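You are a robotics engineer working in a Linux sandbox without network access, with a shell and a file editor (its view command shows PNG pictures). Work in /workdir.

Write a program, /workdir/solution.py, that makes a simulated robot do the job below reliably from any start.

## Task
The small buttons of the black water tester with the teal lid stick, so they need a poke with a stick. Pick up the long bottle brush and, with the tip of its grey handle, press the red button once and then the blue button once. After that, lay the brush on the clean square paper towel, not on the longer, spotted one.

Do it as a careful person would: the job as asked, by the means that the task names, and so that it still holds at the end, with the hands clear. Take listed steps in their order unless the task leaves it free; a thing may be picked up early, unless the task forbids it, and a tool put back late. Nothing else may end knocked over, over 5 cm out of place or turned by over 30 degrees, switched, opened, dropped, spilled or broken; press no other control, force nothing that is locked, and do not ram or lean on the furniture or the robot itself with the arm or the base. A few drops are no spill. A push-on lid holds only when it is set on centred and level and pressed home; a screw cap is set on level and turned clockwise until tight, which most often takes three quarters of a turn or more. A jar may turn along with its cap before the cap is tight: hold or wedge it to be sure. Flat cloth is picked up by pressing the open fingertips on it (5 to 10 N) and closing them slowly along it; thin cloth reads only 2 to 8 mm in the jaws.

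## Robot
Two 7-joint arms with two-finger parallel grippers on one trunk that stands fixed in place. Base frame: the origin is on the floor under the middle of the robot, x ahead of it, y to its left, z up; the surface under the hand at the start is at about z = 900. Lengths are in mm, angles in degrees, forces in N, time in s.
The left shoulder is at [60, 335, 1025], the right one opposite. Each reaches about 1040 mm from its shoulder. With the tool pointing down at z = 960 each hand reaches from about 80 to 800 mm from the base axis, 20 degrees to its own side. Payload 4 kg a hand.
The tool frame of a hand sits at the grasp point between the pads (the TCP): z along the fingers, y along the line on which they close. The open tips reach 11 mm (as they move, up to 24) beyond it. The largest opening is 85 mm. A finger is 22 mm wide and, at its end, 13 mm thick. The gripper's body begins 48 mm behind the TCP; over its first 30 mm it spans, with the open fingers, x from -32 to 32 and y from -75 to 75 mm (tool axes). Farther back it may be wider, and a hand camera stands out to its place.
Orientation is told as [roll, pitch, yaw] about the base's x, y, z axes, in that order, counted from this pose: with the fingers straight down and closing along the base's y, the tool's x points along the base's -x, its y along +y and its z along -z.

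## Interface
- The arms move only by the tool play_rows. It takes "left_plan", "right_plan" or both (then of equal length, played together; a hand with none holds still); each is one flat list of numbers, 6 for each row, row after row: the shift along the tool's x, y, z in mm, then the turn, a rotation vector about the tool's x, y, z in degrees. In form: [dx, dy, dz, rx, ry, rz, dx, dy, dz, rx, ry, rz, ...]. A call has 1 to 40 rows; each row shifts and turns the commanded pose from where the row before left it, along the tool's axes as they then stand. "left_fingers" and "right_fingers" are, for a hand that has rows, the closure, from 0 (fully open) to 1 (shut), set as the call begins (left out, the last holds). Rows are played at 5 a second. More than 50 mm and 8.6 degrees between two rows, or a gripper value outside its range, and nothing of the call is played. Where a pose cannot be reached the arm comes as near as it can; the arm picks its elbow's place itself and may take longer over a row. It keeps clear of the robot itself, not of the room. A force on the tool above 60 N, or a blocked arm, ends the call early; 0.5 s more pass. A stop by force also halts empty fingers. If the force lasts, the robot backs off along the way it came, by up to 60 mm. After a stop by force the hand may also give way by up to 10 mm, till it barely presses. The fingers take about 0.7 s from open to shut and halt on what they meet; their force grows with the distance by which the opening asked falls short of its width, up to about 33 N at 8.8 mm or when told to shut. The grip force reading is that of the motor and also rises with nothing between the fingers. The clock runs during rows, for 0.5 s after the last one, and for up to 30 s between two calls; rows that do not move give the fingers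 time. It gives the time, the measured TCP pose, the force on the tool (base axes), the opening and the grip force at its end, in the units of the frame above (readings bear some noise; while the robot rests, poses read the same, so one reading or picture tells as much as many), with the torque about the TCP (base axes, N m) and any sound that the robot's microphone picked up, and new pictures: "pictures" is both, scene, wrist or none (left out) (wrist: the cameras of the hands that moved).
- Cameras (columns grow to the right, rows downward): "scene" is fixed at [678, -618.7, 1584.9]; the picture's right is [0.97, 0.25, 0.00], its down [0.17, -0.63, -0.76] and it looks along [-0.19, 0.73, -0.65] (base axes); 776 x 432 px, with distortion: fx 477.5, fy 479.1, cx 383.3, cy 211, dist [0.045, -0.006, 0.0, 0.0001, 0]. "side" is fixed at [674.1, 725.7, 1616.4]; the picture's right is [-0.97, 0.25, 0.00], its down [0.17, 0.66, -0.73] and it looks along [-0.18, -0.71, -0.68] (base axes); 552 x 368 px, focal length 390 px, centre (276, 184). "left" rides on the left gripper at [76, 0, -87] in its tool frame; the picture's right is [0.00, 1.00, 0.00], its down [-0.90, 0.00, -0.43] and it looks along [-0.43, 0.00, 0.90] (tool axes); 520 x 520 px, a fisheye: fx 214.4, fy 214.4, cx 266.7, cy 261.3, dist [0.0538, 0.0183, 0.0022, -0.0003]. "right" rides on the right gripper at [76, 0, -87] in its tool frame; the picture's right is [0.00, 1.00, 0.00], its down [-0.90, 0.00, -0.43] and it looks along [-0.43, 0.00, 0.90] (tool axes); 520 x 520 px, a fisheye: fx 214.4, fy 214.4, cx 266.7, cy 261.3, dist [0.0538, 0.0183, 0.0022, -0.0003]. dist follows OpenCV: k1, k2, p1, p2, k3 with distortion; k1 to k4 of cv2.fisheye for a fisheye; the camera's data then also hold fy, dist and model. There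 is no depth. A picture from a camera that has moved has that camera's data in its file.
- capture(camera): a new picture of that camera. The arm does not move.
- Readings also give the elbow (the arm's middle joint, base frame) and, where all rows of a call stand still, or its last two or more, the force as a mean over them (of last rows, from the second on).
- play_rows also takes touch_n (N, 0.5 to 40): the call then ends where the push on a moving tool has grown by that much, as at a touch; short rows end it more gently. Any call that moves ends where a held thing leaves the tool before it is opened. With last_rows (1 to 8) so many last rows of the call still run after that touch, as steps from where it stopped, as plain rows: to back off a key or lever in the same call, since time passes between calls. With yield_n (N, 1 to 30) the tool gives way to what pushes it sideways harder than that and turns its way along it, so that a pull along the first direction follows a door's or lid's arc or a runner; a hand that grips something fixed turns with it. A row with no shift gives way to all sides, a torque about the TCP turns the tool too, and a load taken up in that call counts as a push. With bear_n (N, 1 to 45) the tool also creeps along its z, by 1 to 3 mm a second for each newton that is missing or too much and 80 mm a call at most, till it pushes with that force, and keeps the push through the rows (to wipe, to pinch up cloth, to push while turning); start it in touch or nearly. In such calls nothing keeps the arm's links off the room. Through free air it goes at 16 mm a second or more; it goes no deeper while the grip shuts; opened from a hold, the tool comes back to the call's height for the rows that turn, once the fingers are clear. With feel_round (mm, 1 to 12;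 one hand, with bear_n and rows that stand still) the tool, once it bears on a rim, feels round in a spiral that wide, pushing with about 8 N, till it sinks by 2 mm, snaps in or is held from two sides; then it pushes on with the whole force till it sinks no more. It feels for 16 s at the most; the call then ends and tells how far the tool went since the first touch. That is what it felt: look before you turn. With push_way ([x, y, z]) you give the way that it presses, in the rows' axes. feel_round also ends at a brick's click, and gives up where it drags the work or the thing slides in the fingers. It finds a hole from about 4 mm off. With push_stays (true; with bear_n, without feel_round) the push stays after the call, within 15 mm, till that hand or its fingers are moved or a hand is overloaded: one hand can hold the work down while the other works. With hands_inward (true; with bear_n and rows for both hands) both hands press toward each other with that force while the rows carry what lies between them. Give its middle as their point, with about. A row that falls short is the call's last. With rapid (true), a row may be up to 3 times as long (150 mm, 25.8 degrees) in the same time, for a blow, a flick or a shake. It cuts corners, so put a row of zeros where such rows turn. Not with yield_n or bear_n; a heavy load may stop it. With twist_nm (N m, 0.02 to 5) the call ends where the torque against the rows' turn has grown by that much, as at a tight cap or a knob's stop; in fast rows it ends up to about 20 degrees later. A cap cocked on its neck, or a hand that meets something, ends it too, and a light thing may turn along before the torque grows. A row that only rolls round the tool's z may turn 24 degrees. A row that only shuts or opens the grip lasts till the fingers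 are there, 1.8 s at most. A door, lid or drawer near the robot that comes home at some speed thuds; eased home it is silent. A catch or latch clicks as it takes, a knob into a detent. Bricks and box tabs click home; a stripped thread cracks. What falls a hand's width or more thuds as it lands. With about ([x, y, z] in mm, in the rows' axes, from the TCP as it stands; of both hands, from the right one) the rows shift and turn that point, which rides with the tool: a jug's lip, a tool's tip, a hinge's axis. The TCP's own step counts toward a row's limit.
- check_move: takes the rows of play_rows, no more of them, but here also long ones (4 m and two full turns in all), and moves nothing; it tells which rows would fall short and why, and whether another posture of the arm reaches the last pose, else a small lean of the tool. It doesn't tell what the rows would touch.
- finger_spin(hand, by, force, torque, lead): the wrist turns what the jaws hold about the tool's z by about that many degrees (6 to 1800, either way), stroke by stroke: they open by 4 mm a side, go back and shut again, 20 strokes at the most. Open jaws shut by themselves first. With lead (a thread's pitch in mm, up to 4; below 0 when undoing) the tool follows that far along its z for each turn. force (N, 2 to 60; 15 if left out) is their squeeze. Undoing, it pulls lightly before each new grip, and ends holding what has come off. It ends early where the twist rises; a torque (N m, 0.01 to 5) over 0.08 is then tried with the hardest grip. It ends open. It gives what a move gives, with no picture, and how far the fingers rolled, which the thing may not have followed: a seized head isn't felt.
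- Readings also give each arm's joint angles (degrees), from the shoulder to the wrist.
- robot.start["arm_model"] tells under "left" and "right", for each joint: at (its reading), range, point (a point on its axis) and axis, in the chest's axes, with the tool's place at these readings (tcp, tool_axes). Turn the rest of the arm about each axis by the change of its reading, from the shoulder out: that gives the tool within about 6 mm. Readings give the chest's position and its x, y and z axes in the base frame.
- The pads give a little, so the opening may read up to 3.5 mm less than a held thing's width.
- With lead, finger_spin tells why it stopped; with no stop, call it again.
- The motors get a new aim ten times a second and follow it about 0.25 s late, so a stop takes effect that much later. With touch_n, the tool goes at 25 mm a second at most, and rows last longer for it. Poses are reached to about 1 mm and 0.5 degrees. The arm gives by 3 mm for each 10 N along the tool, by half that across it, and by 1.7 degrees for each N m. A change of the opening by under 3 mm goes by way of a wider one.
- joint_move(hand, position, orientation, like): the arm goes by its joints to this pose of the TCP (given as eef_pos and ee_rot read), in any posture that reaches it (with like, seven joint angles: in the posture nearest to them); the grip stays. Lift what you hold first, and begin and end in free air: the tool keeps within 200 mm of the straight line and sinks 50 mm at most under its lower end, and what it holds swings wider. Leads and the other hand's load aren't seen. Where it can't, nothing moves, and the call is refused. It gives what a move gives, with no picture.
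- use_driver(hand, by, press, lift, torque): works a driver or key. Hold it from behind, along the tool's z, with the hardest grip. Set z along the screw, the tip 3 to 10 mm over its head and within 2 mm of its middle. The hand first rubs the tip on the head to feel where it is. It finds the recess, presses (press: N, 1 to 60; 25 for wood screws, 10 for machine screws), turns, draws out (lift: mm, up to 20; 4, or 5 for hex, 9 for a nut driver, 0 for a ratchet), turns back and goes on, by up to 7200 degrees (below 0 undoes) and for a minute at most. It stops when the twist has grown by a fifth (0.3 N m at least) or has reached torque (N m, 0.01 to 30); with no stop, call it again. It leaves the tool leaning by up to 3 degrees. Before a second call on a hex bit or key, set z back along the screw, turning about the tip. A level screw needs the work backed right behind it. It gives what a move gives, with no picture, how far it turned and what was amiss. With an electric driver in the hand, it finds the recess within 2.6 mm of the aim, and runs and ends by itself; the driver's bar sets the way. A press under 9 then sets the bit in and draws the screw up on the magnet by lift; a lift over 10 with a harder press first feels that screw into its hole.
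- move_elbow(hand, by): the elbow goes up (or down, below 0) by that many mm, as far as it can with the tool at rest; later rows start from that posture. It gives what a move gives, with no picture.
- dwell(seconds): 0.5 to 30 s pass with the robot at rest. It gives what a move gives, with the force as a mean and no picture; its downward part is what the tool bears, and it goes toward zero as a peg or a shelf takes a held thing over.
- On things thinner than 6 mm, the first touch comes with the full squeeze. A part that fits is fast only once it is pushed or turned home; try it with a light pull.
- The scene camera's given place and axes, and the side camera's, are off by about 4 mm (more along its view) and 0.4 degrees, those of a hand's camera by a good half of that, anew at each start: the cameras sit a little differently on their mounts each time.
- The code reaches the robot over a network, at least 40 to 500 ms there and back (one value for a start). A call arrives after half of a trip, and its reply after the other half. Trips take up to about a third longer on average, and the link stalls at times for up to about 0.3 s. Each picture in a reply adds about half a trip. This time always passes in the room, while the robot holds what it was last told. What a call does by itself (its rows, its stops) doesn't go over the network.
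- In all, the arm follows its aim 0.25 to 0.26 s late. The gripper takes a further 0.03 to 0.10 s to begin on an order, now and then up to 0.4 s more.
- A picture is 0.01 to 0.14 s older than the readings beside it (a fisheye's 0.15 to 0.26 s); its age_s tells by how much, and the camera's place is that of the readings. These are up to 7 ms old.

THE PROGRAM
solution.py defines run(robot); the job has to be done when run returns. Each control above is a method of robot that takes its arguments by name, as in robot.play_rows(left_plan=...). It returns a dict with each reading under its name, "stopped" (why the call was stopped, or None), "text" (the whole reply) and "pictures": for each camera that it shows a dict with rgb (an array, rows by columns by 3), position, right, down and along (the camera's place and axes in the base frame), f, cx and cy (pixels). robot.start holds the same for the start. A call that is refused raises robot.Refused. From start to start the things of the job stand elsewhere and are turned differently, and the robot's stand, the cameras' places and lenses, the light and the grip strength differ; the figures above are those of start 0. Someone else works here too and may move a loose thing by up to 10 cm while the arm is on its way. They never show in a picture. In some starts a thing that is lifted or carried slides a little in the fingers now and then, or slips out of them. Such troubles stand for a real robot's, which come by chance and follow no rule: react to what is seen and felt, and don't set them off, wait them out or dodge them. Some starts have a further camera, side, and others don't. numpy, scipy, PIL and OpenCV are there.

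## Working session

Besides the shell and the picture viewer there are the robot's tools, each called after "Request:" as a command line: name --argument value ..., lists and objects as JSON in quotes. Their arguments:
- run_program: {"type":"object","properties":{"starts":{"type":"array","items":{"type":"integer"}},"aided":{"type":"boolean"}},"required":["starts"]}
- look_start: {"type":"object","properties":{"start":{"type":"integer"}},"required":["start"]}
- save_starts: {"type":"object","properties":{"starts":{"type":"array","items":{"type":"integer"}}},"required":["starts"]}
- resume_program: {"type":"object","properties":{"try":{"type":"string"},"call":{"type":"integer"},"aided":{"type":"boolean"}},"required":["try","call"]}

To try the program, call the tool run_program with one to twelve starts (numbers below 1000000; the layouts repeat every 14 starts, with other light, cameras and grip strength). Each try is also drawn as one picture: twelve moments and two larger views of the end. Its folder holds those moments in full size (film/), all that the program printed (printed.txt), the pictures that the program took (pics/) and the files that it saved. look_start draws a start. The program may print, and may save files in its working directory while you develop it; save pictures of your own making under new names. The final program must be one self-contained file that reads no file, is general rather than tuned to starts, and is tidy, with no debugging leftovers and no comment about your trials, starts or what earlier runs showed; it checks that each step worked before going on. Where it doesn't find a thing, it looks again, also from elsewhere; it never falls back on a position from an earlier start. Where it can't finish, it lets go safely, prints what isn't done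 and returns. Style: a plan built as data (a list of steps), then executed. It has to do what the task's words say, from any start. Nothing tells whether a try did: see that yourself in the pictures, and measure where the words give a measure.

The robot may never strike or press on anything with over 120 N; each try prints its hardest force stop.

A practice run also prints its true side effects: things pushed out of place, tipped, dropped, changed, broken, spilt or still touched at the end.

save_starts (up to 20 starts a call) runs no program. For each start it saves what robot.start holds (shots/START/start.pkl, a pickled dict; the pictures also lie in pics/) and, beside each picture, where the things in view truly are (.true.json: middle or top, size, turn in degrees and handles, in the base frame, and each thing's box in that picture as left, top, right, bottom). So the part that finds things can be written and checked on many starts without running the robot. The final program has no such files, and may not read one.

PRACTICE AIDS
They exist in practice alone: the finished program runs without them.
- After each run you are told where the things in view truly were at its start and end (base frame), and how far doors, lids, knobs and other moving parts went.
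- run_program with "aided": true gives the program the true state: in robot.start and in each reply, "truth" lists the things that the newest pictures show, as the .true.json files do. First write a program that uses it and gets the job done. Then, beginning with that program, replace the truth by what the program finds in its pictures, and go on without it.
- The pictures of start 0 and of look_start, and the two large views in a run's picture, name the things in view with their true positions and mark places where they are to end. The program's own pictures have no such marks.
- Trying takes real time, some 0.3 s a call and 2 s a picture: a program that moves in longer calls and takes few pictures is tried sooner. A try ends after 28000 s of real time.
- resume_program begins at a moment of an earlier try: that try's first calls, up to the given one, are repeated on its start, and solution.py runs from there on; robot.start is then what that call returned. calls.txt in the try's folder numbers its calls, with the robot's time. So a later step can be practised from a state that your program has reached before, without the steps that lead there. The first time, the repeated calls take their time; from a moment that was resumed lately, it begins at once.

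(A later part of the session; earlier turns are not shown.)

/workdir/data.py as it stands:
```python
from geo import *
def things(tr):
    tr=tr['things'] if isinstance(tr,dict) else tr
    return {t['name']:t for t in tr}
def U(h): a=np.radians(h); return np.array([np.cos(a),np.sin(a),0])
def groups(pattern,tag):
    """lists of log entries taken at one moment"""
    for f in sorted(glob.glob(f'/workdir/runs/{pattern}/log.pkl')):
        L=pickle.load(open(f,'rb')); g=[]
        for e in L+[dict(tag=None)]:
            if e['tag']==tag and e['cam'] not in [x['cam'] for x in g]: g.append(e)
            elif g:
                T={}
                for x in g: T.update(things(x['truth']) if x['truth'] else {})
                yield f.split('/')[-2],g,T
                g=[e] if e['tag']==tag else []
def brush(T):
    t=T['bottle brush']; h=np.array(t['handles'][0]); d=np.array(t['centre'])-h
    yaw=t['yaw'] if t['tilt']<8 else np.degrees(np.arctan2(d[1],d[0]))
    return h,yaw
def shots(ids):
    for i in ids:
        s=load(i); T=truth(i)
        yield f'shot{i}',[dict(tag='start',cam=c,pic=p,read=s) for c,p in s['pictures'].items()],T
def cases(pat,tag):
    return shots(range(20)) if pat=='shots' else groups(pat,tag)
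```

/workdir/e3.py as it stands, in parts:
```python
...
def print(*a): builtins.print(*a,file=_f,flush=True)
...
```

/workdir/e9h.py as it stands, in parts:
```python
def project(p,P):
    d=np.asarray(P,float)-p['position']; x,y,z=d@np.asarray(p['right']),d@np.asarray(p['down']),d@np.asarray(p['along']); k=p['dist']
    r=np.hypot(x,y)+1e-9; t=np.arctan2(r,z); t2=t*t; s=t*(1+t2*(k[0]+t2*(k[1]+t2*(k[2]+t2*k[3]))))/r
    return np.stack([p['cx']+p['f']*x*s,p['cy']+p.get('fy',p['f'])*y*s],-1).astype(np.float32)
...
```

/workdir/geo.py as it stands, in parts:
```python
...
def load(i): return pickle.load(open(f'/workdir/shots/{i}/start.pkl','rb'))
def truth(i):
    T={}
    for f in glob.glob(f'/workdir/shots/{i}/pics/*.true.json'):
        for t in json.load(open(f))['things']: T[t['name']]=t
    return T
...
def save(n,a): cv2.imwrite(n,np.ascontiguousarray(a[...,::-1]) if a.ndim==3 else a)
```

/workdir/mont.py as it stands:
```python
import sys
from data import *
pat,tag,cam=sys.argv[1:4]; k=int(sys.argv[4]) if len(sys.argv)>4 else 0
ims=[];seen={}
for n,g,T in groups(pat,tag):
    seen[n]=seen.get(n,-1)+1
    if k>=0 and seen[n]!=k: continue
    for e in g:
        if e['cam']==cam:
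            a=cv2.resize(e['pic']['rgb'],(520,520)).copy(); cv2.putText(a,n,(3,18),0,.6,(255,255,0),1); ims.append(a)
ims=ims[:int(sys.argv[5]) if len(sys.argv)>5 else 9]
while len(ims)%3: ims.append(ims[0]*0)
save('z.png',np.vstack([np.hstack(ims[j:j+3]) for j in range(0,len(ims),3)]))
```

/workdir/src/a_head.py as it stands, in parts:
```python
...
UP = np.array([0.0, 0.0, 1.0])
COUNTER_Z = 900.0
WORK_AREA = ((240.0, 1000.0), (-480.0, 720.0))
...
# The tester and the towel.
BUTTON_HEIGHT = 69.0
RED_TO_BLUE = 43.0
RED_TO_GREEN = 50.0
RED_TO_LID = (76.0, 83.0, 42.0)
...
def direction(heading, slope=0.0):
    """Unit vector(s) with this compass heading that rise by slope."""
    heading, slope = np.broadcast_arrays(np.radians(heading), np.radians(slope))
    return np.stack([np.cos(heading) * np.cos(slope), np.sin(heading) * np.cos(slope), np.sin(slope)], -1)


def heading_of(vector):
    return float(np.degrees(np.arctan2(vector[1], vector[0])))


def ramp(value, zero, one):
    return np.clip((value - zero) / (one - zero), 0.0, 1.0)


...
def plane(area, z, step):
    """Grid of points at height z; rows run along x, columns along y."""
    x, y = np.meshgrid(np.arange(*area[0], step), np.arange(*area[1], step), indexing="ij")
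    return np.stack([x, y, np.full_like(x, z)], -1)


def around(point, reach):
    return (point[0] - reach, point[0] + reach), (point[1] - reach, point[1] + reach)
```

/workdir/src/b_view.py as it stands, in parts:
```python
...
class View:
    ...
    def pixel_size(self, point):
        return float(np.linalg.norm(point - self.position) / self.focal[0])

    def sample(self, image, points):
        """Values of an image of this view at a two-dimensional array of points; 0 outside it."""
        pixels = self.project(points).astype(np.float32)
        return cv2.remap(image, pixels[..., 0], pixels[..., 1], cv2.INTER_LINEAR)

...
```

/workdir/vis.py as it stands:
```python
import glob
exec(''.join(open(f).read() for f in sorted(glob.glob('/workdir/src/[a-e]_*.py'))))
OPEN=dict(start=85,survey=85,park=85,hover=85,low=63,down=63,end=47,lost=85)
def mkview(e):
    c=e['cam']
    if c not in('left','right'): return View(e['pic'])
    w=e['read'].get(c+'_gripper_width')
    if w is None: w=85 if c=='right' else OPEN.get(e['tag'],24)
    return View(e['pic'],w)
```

```bash
cd /workdir && python -c "
from data import *
T=truth(0)
for k,v in T.items(): print(k,v)
s=load(0); print(s.keys()); print(s['text'][:1500]); print({k:v for k,v in s['pictures']['left'].items() if k!='rgb'})
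"
```

```text
bottle brush {'name': 'bottle brush', 'centre': [493.0, -115.0, 932.0], 'size': [328.0, 58.0, 65.0], 'yaw': 119.0, 'tilt': 0, 'foot_top_z': [900.0, 965.0], 'handles': [[545.0, -215.0, 913.0]], 'box': [69, 223, 153, 301]}
power button {'name': 'power button', 'centre': [830.0, 105.0, 966.0], 'handles': [[830.0, 105.0, 969.0]], 'moves': 'slides', 'axis': [0.0, 0.0, -1.0], 'now': -0.0, 'shut_open': [0.0, 3.0], 'box': [204, 388, 217, 395]}
zero button {'name': 'zero button', 'centre': [830.0, 148.0, 966.0], 'handles': [[830.0, 148.0, 969.0]], 'moves': 'slides', 'axis': [0.0, 0.0, -1.0], 'now': -0.0, 'shut_open': [0.0, 3.0]}
spare paper towel {'name': 'spare paper towel', 'centre': [500.0, 400.0, 900.0], 'corners': [[616.0, 504.0, 900.0], [396.0, 516.0, 900.0], [384.0, 296.0, 900.0], [604.0, 284.0, 900.0]], 'top_z': 900.0, 'box': [282, 210, 402, 316]}
chlorine comparator {'name': 'chlorine comparator', 'centre': [678.0, 504.0, 947.0], 'size': [68.0, 38.0, 94.0], 'yaw': -96.0, 'tilt': 0, 'foot_top_z': [900.0, 994.0]}
dict_keys(['stopped', 'text', 'clock', 'left_eef_pos', 'left_ee_rot', 'left_force', 'left_wrist_torque', 'left_gripper_width', 'left_gripper_force', 'left_joint angles', 'left_elbow', 'right_eef_pos', 'right_ee_rot', 'right_force', 'right_wrist_torque', 'right_gripper_width', 'right_gripper_force', 'right_joint angles', 'right_elbow', 'chest position', 'chest axes', 'pictures', 'arm_model'])
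clock: 0.0
left_eef_pos: [385.4, 250.3, 1175.8]
left_ee_rot: [0.0, 0.0, 0.0]
left_force: [0.4, 0.3, 0.0]
left_wrist_torque: [-0.02, -0.03, 0.0]
left_gripper_width: 85.1
left_gripper_force: 0.0
left_joint angles: [4.1, 3.5, -10.3, 79.2, 0.6, 97.4, 165.8]
left_elbow: [86.6, 337.4, 1448.2]
right_eef_pos: [366.1, -87.2, 1172.2]
right_ee_rot: [0.0, 0.0, 0.0]
right_force: [1.1, 0.7, 0.2]
right_wrist_torque: [0.01, 0.0, -0.04]
right_gripper_width: 85.0
right_gripper_force: 0.0
right_joint angles: [38.4, 10.9, 0.2, 71.1, 0.0, 98.0, 141.8]
right_elbow: [126.3, -286.4, 1437.6]
chest position: [0.1, -0.0, 1024.8]
chest axes: [[1.0, -0.0002, 0.0], [0.0002, 1.0, 0.0], [0.0, 0.0, 1.0]]
{'position': array([ 309.8,  250.7, 1262.9]), 'right': array([ 2.e-03,  1.e+00, -3.e-04]), 'down': array([ 0.9034, -0.0017,  0.4288]), 'along': array([ 0.4288, -0.0011, -0.9034]), 'f': 214.4, 'cx': 266.7, 'cy': 261.3, 'fy': 214.4, 'dist': array([ 0.0538,  0.0183,  0.0022, -0.0003]), 'model': 'fisheye', 'age_s': 0.189}
```

View /workdir/start0/pics/000_scene.png

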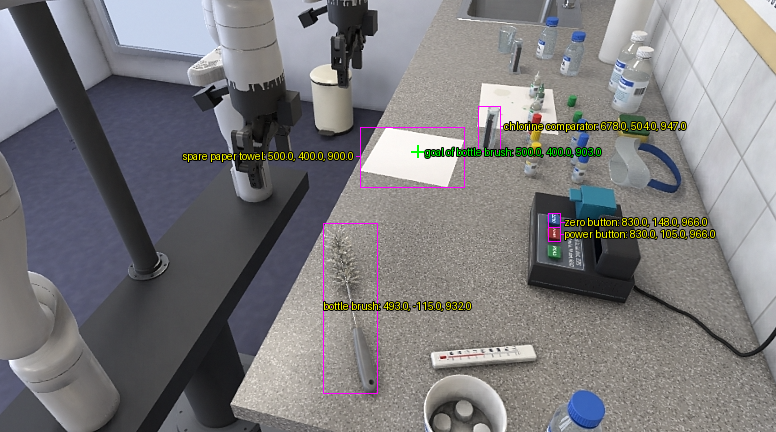

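```bash
cd /workdir && cat > t10.py <<'E'
from data import *
from vis import *
# ortho crops around the buttons from each survey camera
rows=[]
for tag in ('survey',):
  for n,g,T in groups('00[34]_*',tag):
    red=np.array(T['power button']['handles'][0]); r=[]
    for c in('left','right','scene','side'):
        e=[e for e in g if e['cam']==c]
        P=plane(((red[0]-60,red[0]+140),(red[1]-100,red[1]+140)),966,1.25)[::-1,::-1]
        r.append(mkview(e[0]).sample(e[0]['pic']['rgb'],P) if e else np.zeros((*P.shape[:2],3),np.uint8))
    rows.append(np.hstack(r))
n=len(rows)//2
save('z.png',np.hstack([np.vstack(rows[:n]),np.vstack(rows[n:2*n])]))
E
python t10.py; python mont.py '004_*' over right 0 9; cp z.png z2.png; python t10.py
```

```text
(no output)
```

View /workdir/z.png

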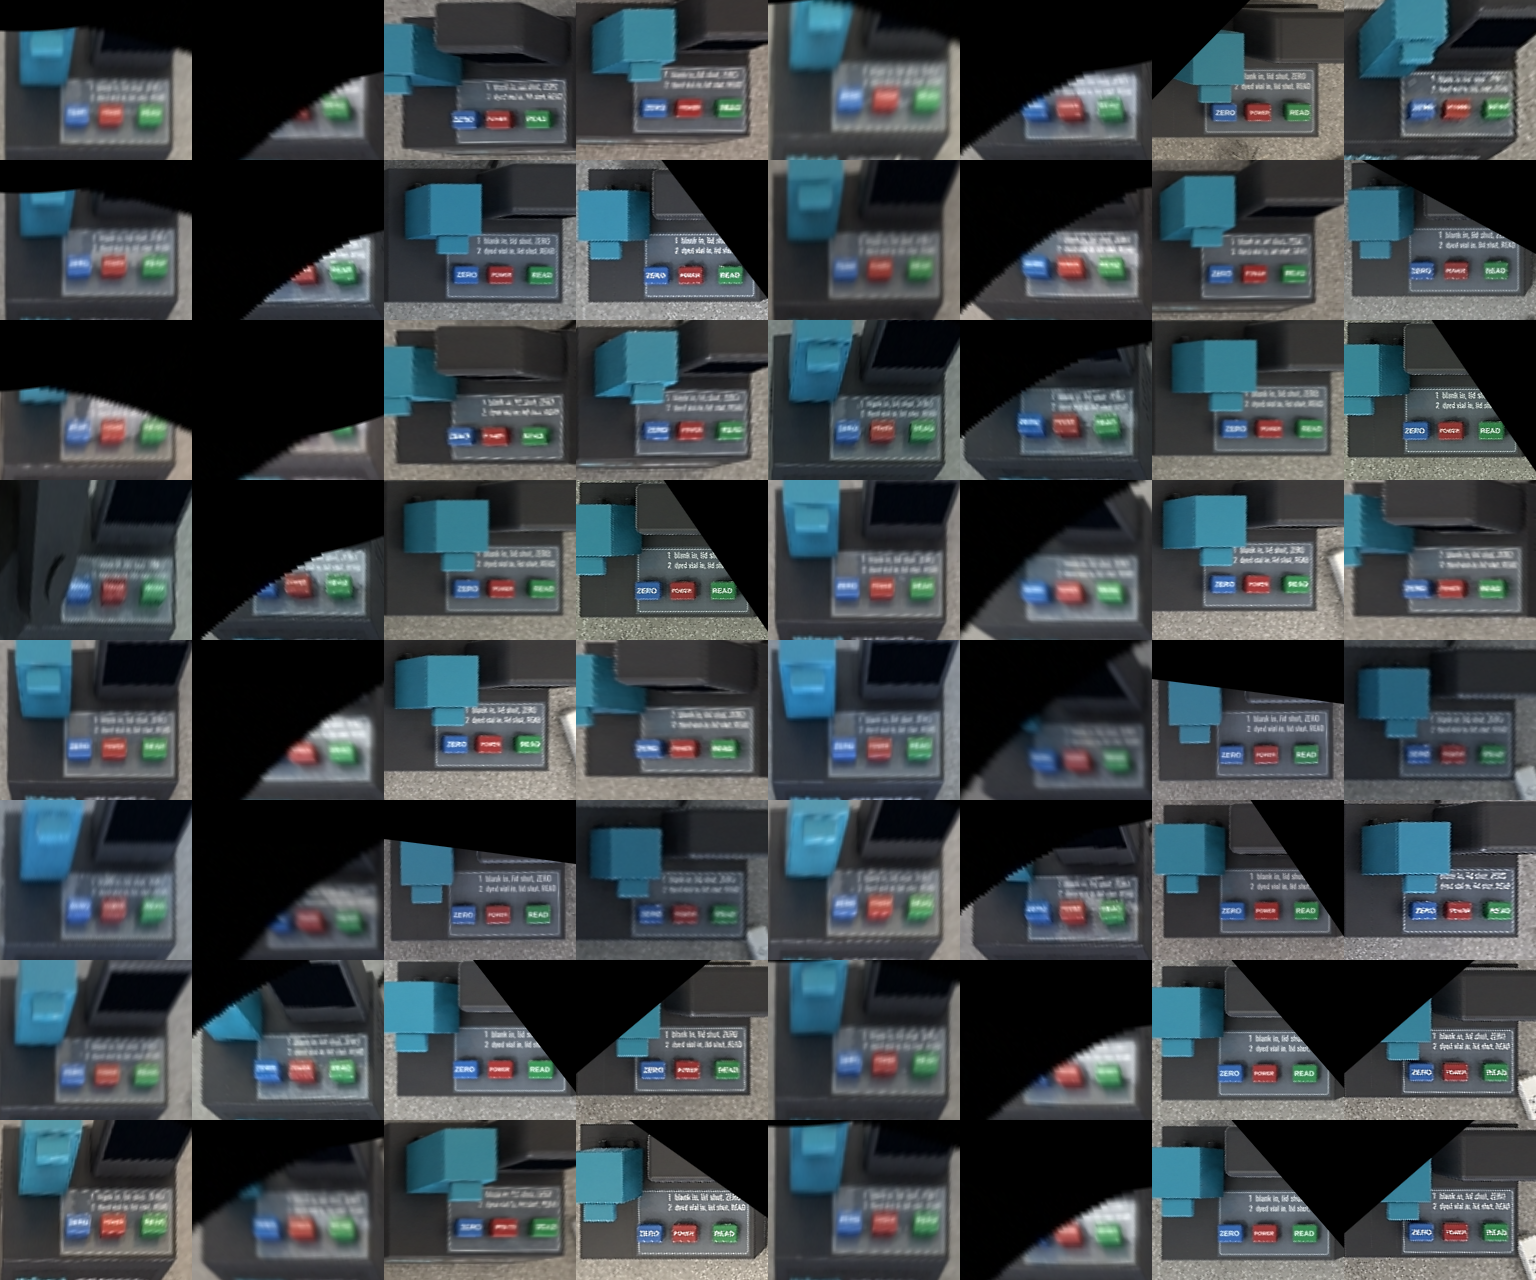

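View /workdir/z2.png

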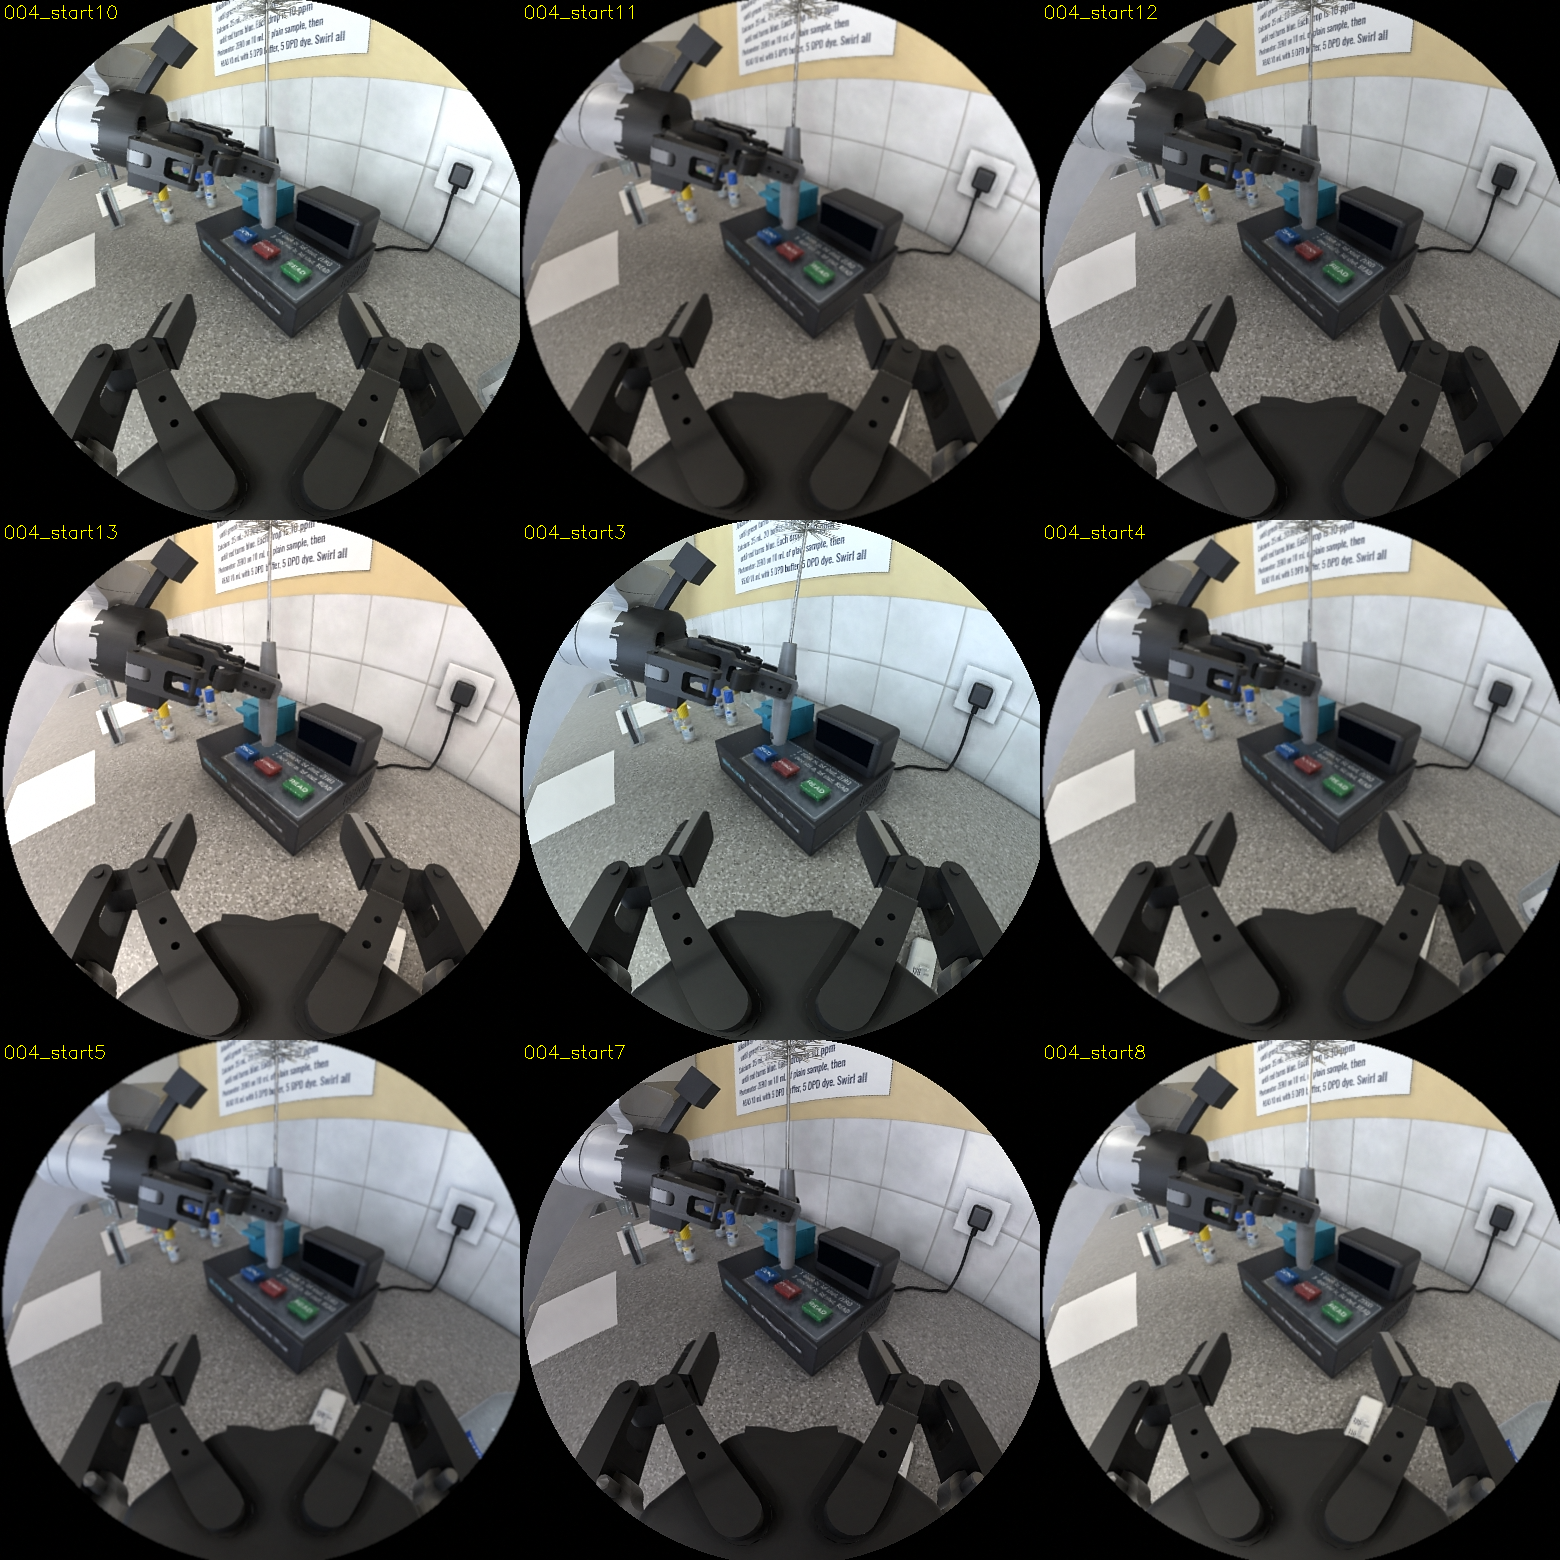

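```bash
cd /workdir && cat > t11.py <<'E'
from data import *
from vis import *
import collections
R=collections.defaultdict(list)
for pat,tag in(('00[34]_*','survey'),('004_*','stage'),('shots','start')):
  for n,g,T in cases(pat,tag):
    if 'power button' not in T: continue
    red=np.array(T['power button']['handles'][0])
    for e in g:
        v=mkview(e)
        for k,o,w in(('red',(0,0,0),8),('blue',(0,43,0),8),('green',(0,-50,0),8),('lid',(76,83,42),12),('body',(-8,105,-10),6),('label',(28,-20,-10),8)):
            P=plane(around(red+o,w),red[2]+o[2],1.)
            if v.sample(v.clear,P).min()<.99: continue
            R[k,tag,e['cam']].append(np.median(v.sample(v.contrast,P).reshape(-1,4),0)[:3])
for k in sorted(R):
    a=np.array(R[k]); print(k,len(a),*[np.percentile(a[:,i],[5,50,95]).round(2) for i in range(3)])
E
python t11.py
```

```text
('blue', 'stage', 'left') 7 [-0.07  0.11  0.19] [0.49 0.6  0.65] [-0.04 -0.03 -0.03]
('blue', 'stage', 'right') 10 [-0.21 -0.14 -0.09] [0.72 0.81 0.92] [-0.    0.01  0.02]
('blue', 'start', 'right') 1 [-0.15 -0.15 -0.15] [0.82 0.82 0.82] [0.01 0.01 0.01]
('blue', 'start', 'scene') 20 [-0.35 -0.19 -0.04] [0.55 0.72 0.87] [-0.03 -0.02  0.  ]
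('blue', 'start', 'side') 20 [-0.3  -0.21  0.  ] [0.61 0.73 0.92] [-0.03 -0.01  0.01]
('blue', 'survey', 'left') 15 [-0.28  0.03  0.15] [0.47 0.59 0.85] [-0.04 -0.03 -0.03]
('blue', 'survey', 'right') 3 [-0.11 -0.1  -0.06] [0.73 0.81 0.82] [0.01 0.04 0.04]
('blue', 'survey', 'scene') 17 [-0.37 -0.18 -0.06] [0.54 0.69 0.87] [-0.03 -0.02  0.  ]
('blue', 'survey', 'side') 17 [-0.31 -0.2  -0.02] [0.58 0.7  0.96] [-0.04 -0.02  0.01]
('body', 'stage', 'right') 10 [-0.82 -0.78 -0.75] [0.1  0.13 0.13] [-0.04 -0.03 -0.03]
('body', 'start', 'left') 2 [-0.9  -0.85 -0.81] [0.21 0.22 0.22] [-0.02 -0.02 -0.01]
('body', 'start', 'right') 1 [-0.77 -0.77 -0.77] [0.16 0.16 0.16] [-0.02 -0.02 -0.02]
('body', 'start', 'scene') 20 [-0.86 -0.79 -0.67] [0.05 0.1  0.13] [-0.03 -0.02 -0.01]
('body', 'start', 'side') 20 [-0.88 -0.79 -0.66] [0.07 0.11 0.13] [-0.03 -0.02 -0.01]
('body', 'survey', 'left') 16 [-0.91 -0.87 -0.8 ] [0.15 0.18 0.23] [-0.03 -0.02 -0.01]
('body', 'survey', 'right') 1 [-0.71 -0.71 -0.71] [0.1 0.1 0.1] [-0.02 -0.02 -0.02]
('body', 'survey', 'scene') 17 [-0.87 -0.78 -0.66] [0.05 0.1  0.13] [-0.03 -0.02 -0.01]
('body', 'survey', 'side') 17 [-0.87 -0.76 -0.66] [0.06 0.11 0.13] [-0.03 -0.02 -0.01]
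('green', 'stage', 'left') 10 [-0.4  -0.13  0.01] [0.   0.02 0.07] [-0.    0.03  0.24]
('green', 'stage', 'right') 10 [-0.3  -0.18 -0.12] [0.19 0.21 0.22] [0.3  0.34 0.38]
('green', 'start', 'right') 3 [-0.09 -0.03  0.03] [0.1  0.14 0.21] [0.26 0.28 0.31]
('green', 'start', 'scene') 20 [-0.35 -0.31 -0.21] [0.2  0.26 0.3 ] [0.23 0.39 0.5 ]
('green', 'start', 'side') 20 [-0.41 -0.31 -0.14] [0.19 0.24 0.33] [0.32 0.4  0.51]
('green', 'survey', 'left') 16 [-0.42 -0.13 -0.06] [0.09 0.15 0.29] [0.26 0.37 0.44]
('green', 'survey', 'right') 9 [-0.2   0.    0.03] [0.11 0.17 0.23] [0.2  0.29 0.45]
('green', 'survey', 'scene') 17 [-0.35 -0.32 -0.14] [0.2  0.26 0.31] [0.14 0.38 0.5 ]
('green', 'survey', 'side') 17 [-0.41 -0.28 -0.14] [0.19 0.24 0.34] [0.32 0.4  0.53]
('label', 'stage', 'left') 10 [-0.2  -0.19 -0.15] [0.06 0.08 0.13] [-0.03 -0.01 -0.01]
('label', 'stage', 'right') 10 [-0.4  -0.35 -0.29] [0.17 0.18 0.19] [-0.01 -0.    0.  ]
('label', 'start', 'right') 2 [-0.11  0.02  0.15] [0.02 0.09 0.16] [-0.01 -0.    0.  ]
('label', 'start', 'scene') 20 [-0.35 -0.24 -0.09] [0.15 0.19 0.22] [-0.02 -0.01 -0.01]
('label', 'start', 'side') 20 [-0.35 -0.23 -0.08] [0.12 0.18 0.22] [-0.02 -0.01 -0.  ]
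('label', 'survey', 'left') 16 [-0.3  -0.23 -0.11] [-0.36 -0.01  0.15] [-0.23 -0.06 -0.01]
('label', 'survey', 'right') 7 [-0.23 -0.12  0.11] [0.11 0.14 0.17] [-0.01  0.    0.03]
('label', 'survey', 'scene') 17 [-0.35 -0.27 -0.07] [0.15 0.19 0.21] [-0.01 -0.01 -0.01]
('label', 'survey', 'side') 17 [-0.34 -0.25 -0.1 ] [0.12 0.18 0.2 ] [-0.02 -0.01 -0.01]
('lid', 'stage', 'left') 10 [-0.19 -0.14 -0.06] [0.76 0.86 0.9 ] [0.22 0.26 0.27]
('lid', 'stage', 'right') 10 [-0.18 -0.15 -0.07] [0.56 0.61 0.65] [0.14 0.18 0.19]
('lid', 'start', 'scene') 19 [-0.35 -0.22 -0.07] [0.86 0.96 1.02] [0.24 0.29 0.31]
('lid', 'start', 'side') 17 [-0.35 -0.21 -0.09] [0.88 0.94 1.02] [0.25 0.29 0.31]
('lid', 'survey', 'left') 5 [-0.18 -0.11 -0.02] [0.66 0.73 0.83] [0.19 0.23 0.25]
('lid', 'survey', 'scene') 17 [-0.37 -0.23 -0.08] [0.86 0.96 1.02] [0.24 0.29 0.31]
('lid', 'survey', 'side') 14 [-0.28 -0.2  -0.06] [0.88 0.92 0.98] [0.25 0.28 0.3 ]
('red', 'stage', 'left') 10 [-0.18 -0.11  0.01] [-0.72 -0.66 -0.49] [-0.28 -0.24 -0.17]
('red', 'stage', 'right') 10 [-0.37 -0.26 -0.17] [-0.54 -0.49 -0.4 ] [-0.3  -0.29 -0.25]
('red', 'start', 'right') 2 [-0.19 -0.13 -0.07] [-0.45 -0.44 -0.43] [-0.26 -0.23 -0.2 ]
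('red', 'start', 'scene') 20 [-0.52 -0.41 -0.29] [-0.72 -0.58 -0.28] [-0.4  -0.33 -0.2 ]
('red', 'start', 'side') 20 [-0.53 -0.39 -0.23] [-0.74 -0.61 -0.5 ] [-0.4  -0.34 -0.28]
('red', 'survey', 'left') 16 [-0.45 -0.18 -0.05] [-0.68 -0.58 -0.45] [-0.34 -0.27 -0.2 ]
('red', 'survey', 'right') 7 [-0.32 -0.08 -0.06] [-0.6  -0.42 -0.12] [-0.29 -0.21 -0.15]
('red', 'survey', 'scene') 17 [-0.49 -0.41 -0.29] [-0.73 -0.55 -0.14] [-0.41 -0.33 -0.15]
('red', 'survey', 'side') 17 [-0.53 -0.4  -0.21] [-0.73 -0.62 -0.44] [-0.43 -0.34 -0.27]
```

```bash
cd /workdir && cat > src/d_things.py <<'E'


# ---------------------------------------------------------------- finding the tester and the towel

@dataclass
class Spot:
    """A level frame of reference: the top of the red button, or the middle of the towel."""
    origin: np.ndarray
    heading: float
    score: float = 0.0

    def at(self, offset):
        """The place(s) that lie so far ahead, to the left and up."""
        return self.origin + np.asarray(offset) @ np.array([direction(self.heading), direction(self.heading + 90), UP])


def colour_shares(view, points):
    """How red, blue, green and teal these points look, each from 0 to 1."""
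    _, blue, green, _ = cv2.split(view.sample(view.contrast, points))
    return view.sample(view.clear, points) * np.array([ramp(blue, -0.1, -0.3) * ramp(green, -0.06, -0.16),
                                                       ramp(blue, 0.3, 0.5) * ramp(green, 0.14, 0.08),
                                                       ramp(green, 0.08, 0.22) * ramp(blue, 0.55, 0.4),
                                                       ramp(green, 0.06, 0.13) * ramp(blue, 0.35, 0.5)])


def button_sized_blobs(share, points):
    mask = cv2.morphologyEx(np.uint8(share > 0.5), cv2.MORPH_CLOSE, np.ones((5, 5), np.uint8))
    cell = np.linalg.norm(points[1, 0] - points[0, 0]) ** 2
    hulls = [cv2.moments(cv2.convexHull(outline))
             for outline in cv2.findContours(mask, cv2.RETR_EXTERNAL, cv2.CHAIN_APPROX_SIMPLE)[0]]
    return [points[round(hull["m01"] / hull["m00"]), round(hull["m10"] / hull["m00"])]
            for hull in hulls if 250.0 < hull["m00"] * cell < 1600.0]


def button_rows(view, area):
    """Places where a blue, a red and a green button stand in a row, spaced as on the tester."""
    points = plane(area, COUNTER_Z + BUTTON_HEIGHT - BUTTON_THICKNESS / 2, 1.0)
    for blobs in product(*(button_sized_blobs(share, points) for share in colour_shares(view, points)[:3])):
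        heading = heading_of(blobs[1] - blobs[2]) - 90
        reds = np.array(blobs) - np.outer((0.0, RED_TO_BLUE, -RED_TO_GREEN), direction(heading + 90))
        if np.linalg.norm(reds - reds.mean(0), axis=1).max() < 4.0:
            yield Spot(reds.mean(0) + BUTTON_THICKNESS / 2 * UP, heading, view.pixel_size(reds[0]) ** -2)


def find_tester(views, area=WORK_AREA):
    """The row of buttons with a teal lid behind it, as the mean over the views; None if unseen."""
    lid = plane(around(RED_TO_LID, 24.0), RED_TO_LID[2], 4.0)
    rows = [row for view in views for row in button_rows(view, area)
            if any(colour_shares(other, row.at(lid))[3].mean() > 0.25 for other in views)]
    if not rows:
        return None
    best = max(rows, key=lambda row: row.score)
    rows = [row for row in rows if np.linalg.norm(row.origin - best.origin) < 30.0]
    weights = [row.score for row in rows]
    return Spot(np.average([row.origin for row in rows], 0, weights),
                heading_of(np.average([direction(row.heading) for row in rows], 0, weights)))
E
sed -i 's/^BUTTON_HEIGHT = 69.0/BUTTON_HEIGHT = 69.0\nBUTTON_THICKNESS = 8.0/' src/a_head.py
cat > t12.py <<'E'
import sys,time
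from data import *
from vis import *
pat,tag=sys.argv[1:3]
for n,g,T in cases(pat,tag):
    if 'power button' not in T: continue
    red=np.array(T['power button']['handles'][0]); vs=[mkview(e) for e in g]; t=time.time()
    f=find_tester(vs); t=time.time()-t
    print(n,None if f is None else ((f.origin-red).round(1)[:2],round(f.heading,1)),f'{t:.1f}',*[f"{e['cam'][:2]}:"+','.join(f'({d[0]:.0f} {d[1]:.0f} {r.heading:.0f})' for r in button_rows(v,WORK_AREA) for d in [r.origin-red]) for e,v in zip(g,vs)])
E
python t12.py '00[34]_*' survey; python t12.py shots start; python t12.py '004_*' stage;  python t12.py '004_*' over
```

```text
003_start0 (array([-4.3, -1.8]), 0.0) 6.0 le:(-5 1 0) ri: sc:(-10 -5 0) si:(4 -1 0)
003_start1 (array([-2.1, -4.8]), -0.1) 1.9 le:(6 -3 0) ri: sc:(-4 -6 -1) si:(-4 -4 1)
003_start2 (array([-2.7, -1.7]), 0.0) 2.9 le: ri: sc:(-6 0 0) si:(1 -4 0)
003_start3 (array([ 2.3, -0.6]), 0.0) 2.2 le: ri: sc:(4 -8 0) si:(1 6 0)
003_start4 (array([5.9, 3.9]), 0.2) 3.4 le:(4 -3 1) ri: sc:(9 8 0) si:(3 4 0)
003_start5 (array([-1.6, -2.7]), 0.2) 1.6 le:(1 -2 1) ri: sc:(-3 -3 0) si:
004_start10 (array([ 0.5, -2.4]), -0.3) 2.0 le:(-5 6 1) ri: sc:(3 -6 -1) si:
004_start11 (array([ 2.8, -2.5]), 0.2) 1.1 le:(7 -1 1) ri:(3 1 0) sc:(5 -11 0) si:(-2 3 0)
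004_start12 (array([ 8.3, -3.8]), 0.0) 1.2 le:(15 -7 -1) ri: sc: si:(3 -1 1)
004_start13 (array([0.5, 3.6]), 0.1) 1.0 le:(3 -0 1) ri: sc:(-3 11 0) si:(2 -1 0)
004_start3 (array([ 2.2, -0.3]), 0.3) 1.1 le:(-0 -3 1) ri:(6 4 3) sc:(3 -8 -1) si:(1 6 0)
004_start4 (array([6. , 4.1]), 0.2) 1.0 le:(4 -3 1) ri: sc:(9 8 0) si:(3 4 0)
004_start5 (array([-2.9, -3.2]), 0.8) 1.2 le:(3 1 1) ri:(-12 -10 2) sc:(-3 -3 0) si:
004_start7 (array([ 1.4, -2.7]), 0.1) 1.2 le:(5 0 1) ri:(-1 -2 0) sc:(1 -4 0) si:(1 -3 0)
004_start8 (array([ 0.8, -3. ]), 0.0) 1.2 le:(10 -6 0) ri: sc:(-2 -2 0) si:
004_start8 (array([ 0.9, -3. ]), -0.1) 1.0 le:(10 -6 -1) ri: sc:(-2 -2 0) si:
004_start9 (array([ 0.2, -0.1]), -0.0) 1.1 le:(-0 -1 1) ri:(2 3 -1) sc:(4 -8 0) si:(-4 6 0)
shot0 (array([-4.1, -3.3]), 0.0) 1.7 sc:(-10 -5 0) ri: le: si:(4 -1 0)
shot1 (array([-6.2, -5.3]), 0.1) 2.1 sc:(-4 -6 -1) ri:(-14 -4 1) le: si:(-5 -4 1)
shot2 (array([-2.7, -1.7]), 0.0) 1.5 sc:(-6 0 0) ri: le: si:(1 -4 0)
shot3 (array([ 2.3, -0.6]), 0.0) 3.7 sc:(4 -8 0) ri: le: si:(1 6 0)
shot4 (array([6.9, 6.9]), 0.0) 2.3 sc:(9 8 0) ri: le: si:(3 4 0)
shot5 (array([-0.8, -2.3]), -2.9) 2.7 sc:(-3 -3 0) ri:(3 -1 -8) le: si:
shot6 (array([ 3.2, -0.5]), 0.4) 2.3 sc:(3 4 1) ri: le: si:(4 -7 0)
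shot7 (array([ 1. , -3.5]), 0.0) 2.4 sc:(1 -4 0) ri: le: si:(1 -3 0)
shot8 (array([-3.3, -2.6]), 0.0) 1.7 sc:(-2 -2 0) ri:(-10 -6 0) le: si:
shot9 (array([-0.2, -0.5]), 0.0) 2.0 sc:(4 -8 0) ri: le: si:(-4 6 0)
shot10 (array([ 2.7, -6. ]), -0.6) 1.2 sc:(3 -6 -1) ri: le: si:
shot11 (array([ 1.5, -3.7]), 0.0) 2.0 sc:(5 -11 0) ri: le: si:(-2 3 0)
shot12 (array([ 2.6, -0.7]), 0.6) 3.6 sc: ri: le: si:(3 -1 1)
shot13 (array([-0.3,  4.6]), 0.0) 3.9 sc:(-3 11 0) ri: le: si:(2 -1 0)
shot14 (array([ 0.6, -2. ]), 0.6) 3.9 sc:(1 -2 1) ri: le: si:
shot15 (array([-3.4,  2. ]), 0.6) 2.7 sc: ri: le: si:(-3 2 1)
shot16 (array([ 3.5, -4.7]), 0.4) 2.4 sc:(3 -7 1) ri: le: si:(5 -1 0)
shot17 (array([-3.8, -1.4]), 0.2) 2.9 sc:(-5 -5 0) ri: le: si:(-1 5 1)
shot18 (array([-1. ,  5.7]), 0.0) 1.6 sc: ri: le: si:(-1 6 0)
shot19 (array([-0.7,  0. ]), -0.3) 4.0 sc:(1 -3 -1) ri: le: si:(-2 3 0)
004_start10 None 3.8 ri: le:
004_start11 (array([0.7, 3.3]), -1.2) 0.8 ri:(1 3 -1) le:
004_start12 (array([0.4, 0.3]), -0.6) 2.1 ri:(0 0 -1) le:
004_start13 (array([2. , 1.3]), -0.6) 0.8 ri:(2 1 -1) le:
004_start3 (array([2.4, 6. ]), -0.6) 0.9 ri:(2 6 -1) le:
004_start4 (array([3.9, 1.3]), 2.3) 1.1 ri:(2 4 0) le:(7 -3 6)
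004_start5 None 3.1 ri: le:
004_start7 None 1.4 ri: le:
004_start8 (array([0.1, 3.2]), 0.5) 1.3 ri:(-2 5 -1) le:(4 1 3)
004_start9 (array([0.4, 2.3]), -0.6) 0.7 ri:(0 2 -1) le:
004_start10 None 0.7 ri: le:
004_start10 None 1.0 ri: le:
004_start11 None 1.1 ri: le:
004_start11 None 2.0 ri: le:
004_start12 (array([ 0.4, -0.3]), -0.6) 0.8 ri:(0 -0 -1) le:
004_start12 None 0.7 ri: le:
004_start13 (array([2. , 0.7]), -0.6) 1.8 ri:(2 1 -1) le:
004_start13 None 1.7 ri: le:
004_start3 (array([2.4, 5.3]), -0.6) 2.3 ri:(2 5 -1) le:
004_start3 None 0.8 ri: le:
004_start4 None 1.8 ri: le:
004_start4 None 1.3 ri: le:
004_start5 None 0.8 ri: le:
004_start5 None 0.8 ri: le:
004_start7 None 0.7 ri: le:
004_start7 None 1.0 ri: le:
004_start8 None 0.7 ri:(-2 4 -1) le:
004_start8 None 0.6 ri: le:
004_start9 (array([0.4, 1.7]), -0.6) 0.7 ri:(0 2 -1) le:
004_start9 None 0.6 ri: le:
```

```bash
cd /workdir && cat > t13.py <<'E'
from data import *
from vis import *
ims=[]
for n,g,T in list(cases('004_*','stage'))[:6]:
    e=g[0]; v=mkview(e)
    Rt=(v.axes.T@v.CAMERA_AXES_IN_TOOL); 
    def W(p): return v.position+(np.array(p,float)-v.CAMERA_IN_TOOL)@Rt.T
    K=5; a=cv2.resize(v.rgb[280:420,110:420],None,fx=K,fy=K,interpolation=cv2.INTER_CUBIC); a=(255*(a/255.)**.6).astype(np.uint8)
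    for s in(-1,1):
        c=[(x,s*y,z) for x in(-11,11) for y in(42.5,55.5) for z in(-26,11)]
        for p,q in combinations(c,2):
            if sum(np.array(p)!=q)==1:
                uv=(v.project(W(np.linspace(p,q,10)))-[110,280]+.5)*K
                cv2.polylines(a,[uv.astype(np.int32)],False,(255,0,0),1)
    ims.append(np.hstack([a[:,:520],a[:,-520:]])[:520])
save('z.png',np.vstack([np.hstack(ims[j:j+2]) for j in(0,2,4)])[::1,::1])
E
python t13.py
```

```text
(no output)
```

View /workdir/z.png

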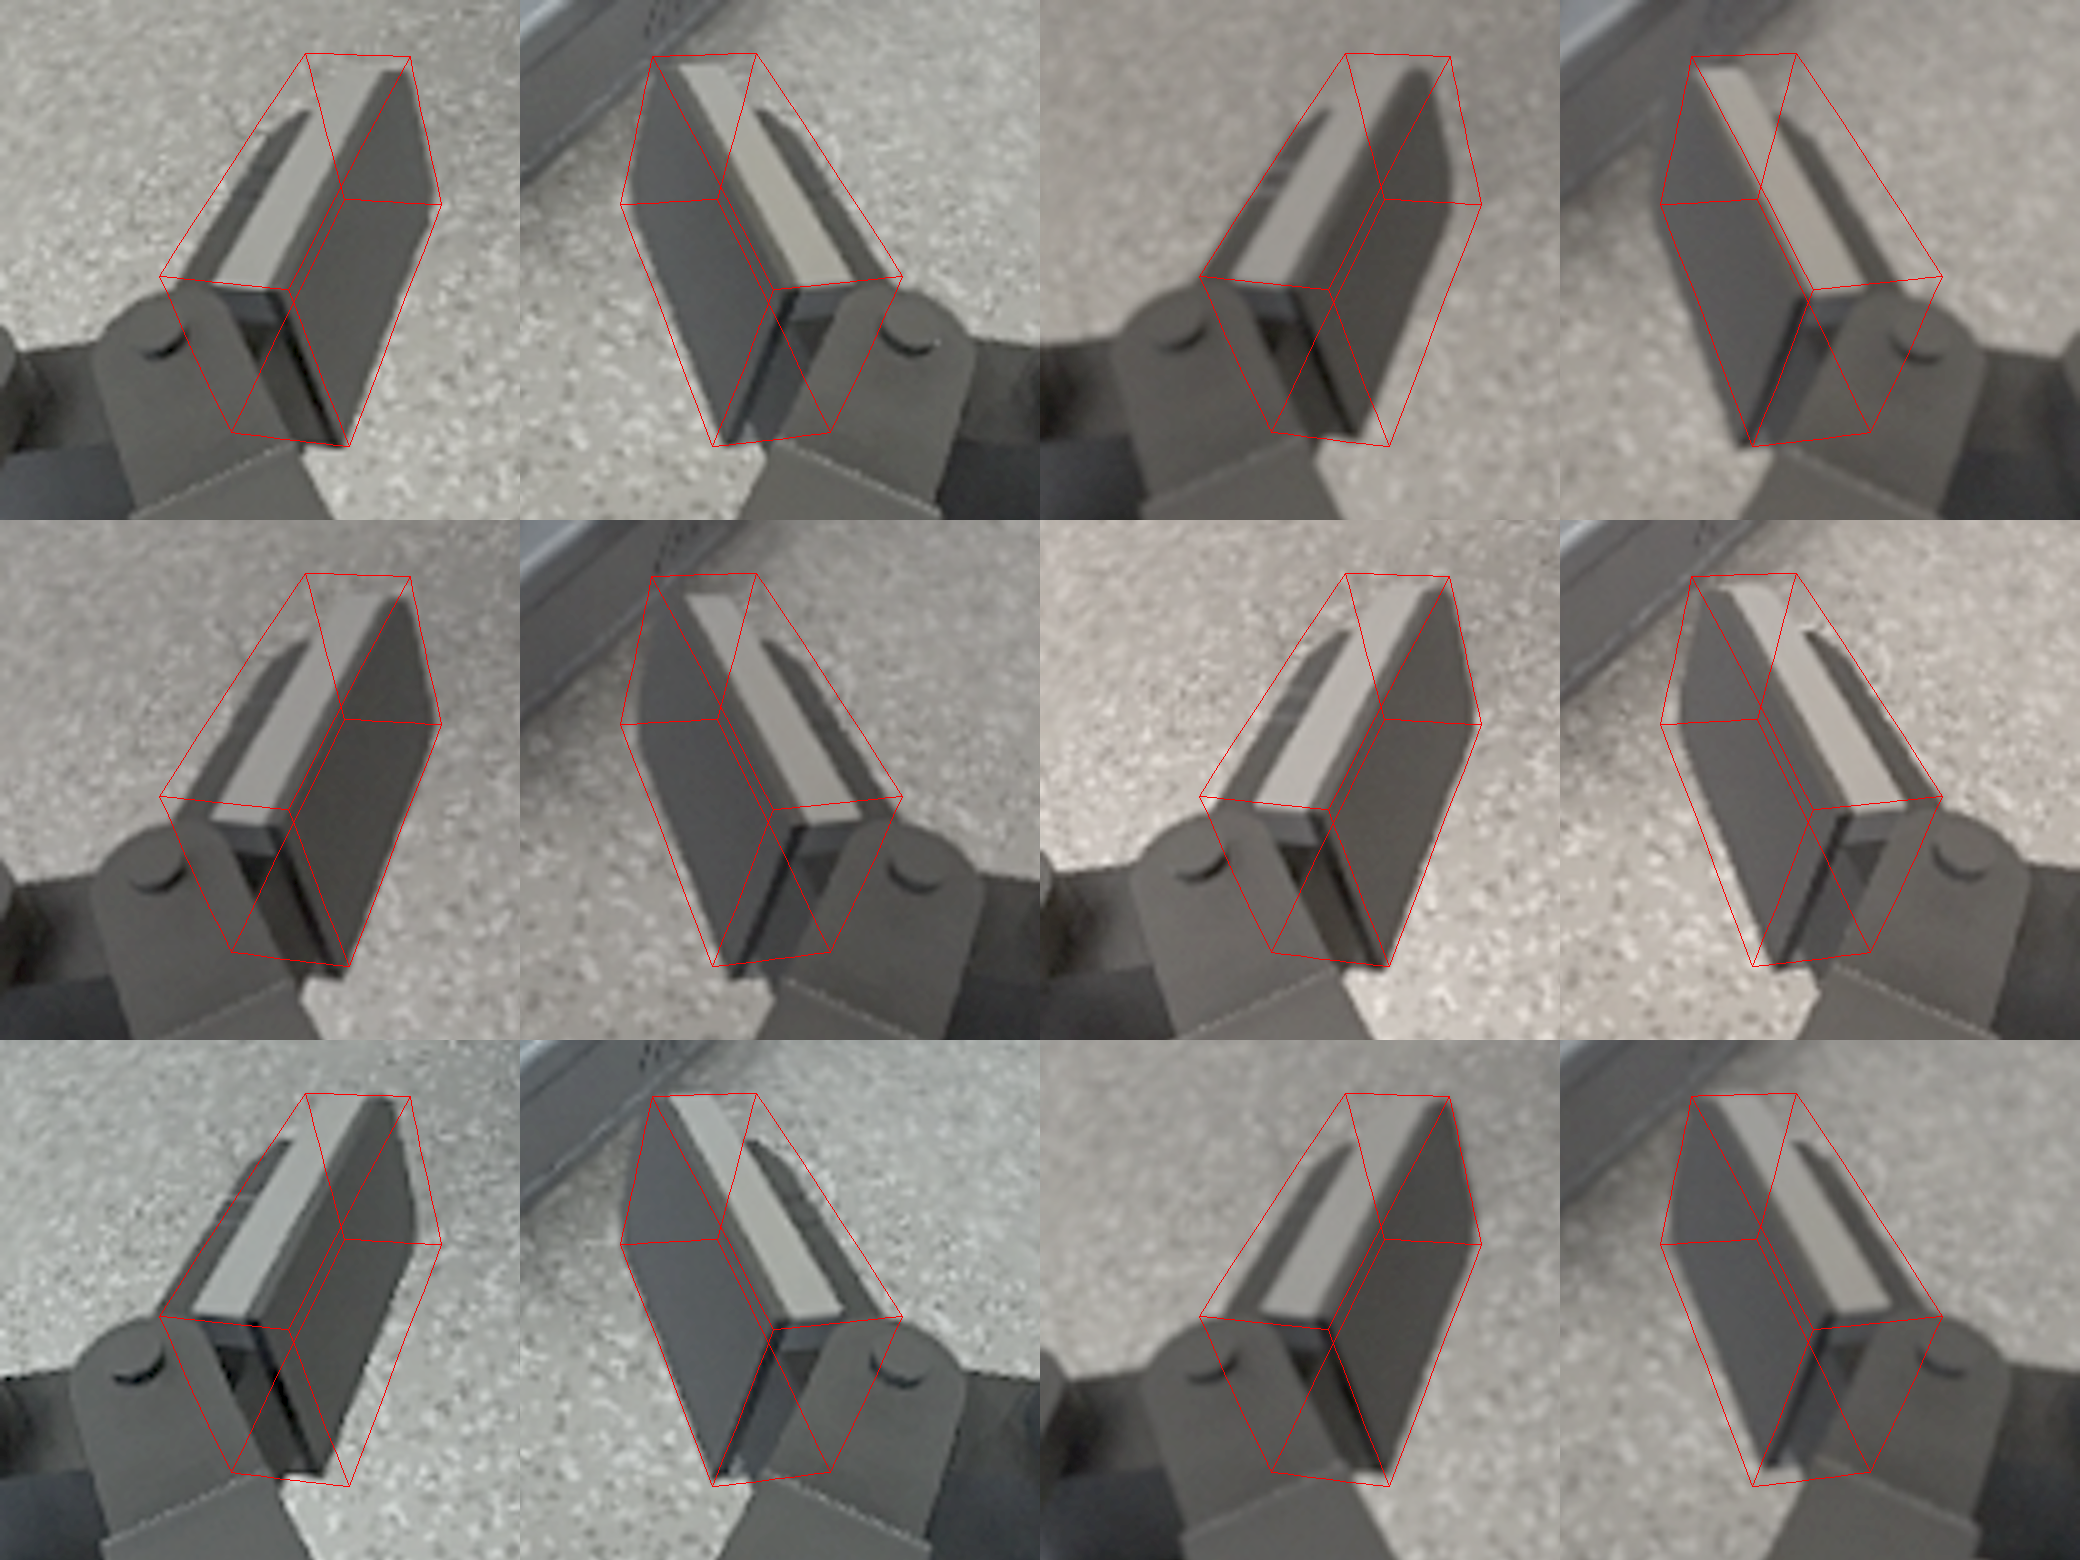

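```bash
cd /workdir && cat > t14.py <<'E'
import sys
from data import *
from vis import *
pat,tag,cam=sys.argv[1:4]
ims=[]
for n,g,T in list(cases(pat,tag))[:12]:
    e=[e for e in g if e['cam']==cam][0]; v=mkview(e); red=np.array(T['power button']['handles'][0])
    P=plane(((red[0]-50,red[0]+110),(red[1]-90,red[1]+110)),967,.8)[::-1,::-1]
    s=colour_shares(v,P); m=np.dstack([s[0],s[2]+.5*s[3],s[1]+.5*s[3]]).clip(0,1)
    ims.append(np.hstack([v.sample(v.rgb,P),(m*255).astype(np.uint8)]))
while len(ims)%3: ims.append(ims[0]*0)
save('z.png',np.vstack([np.hstack(ims[j:j+3]) for j in range(0,len(ims),3)]))
E
python t14.py '004_*' stage right
```

```text
(no output)
```

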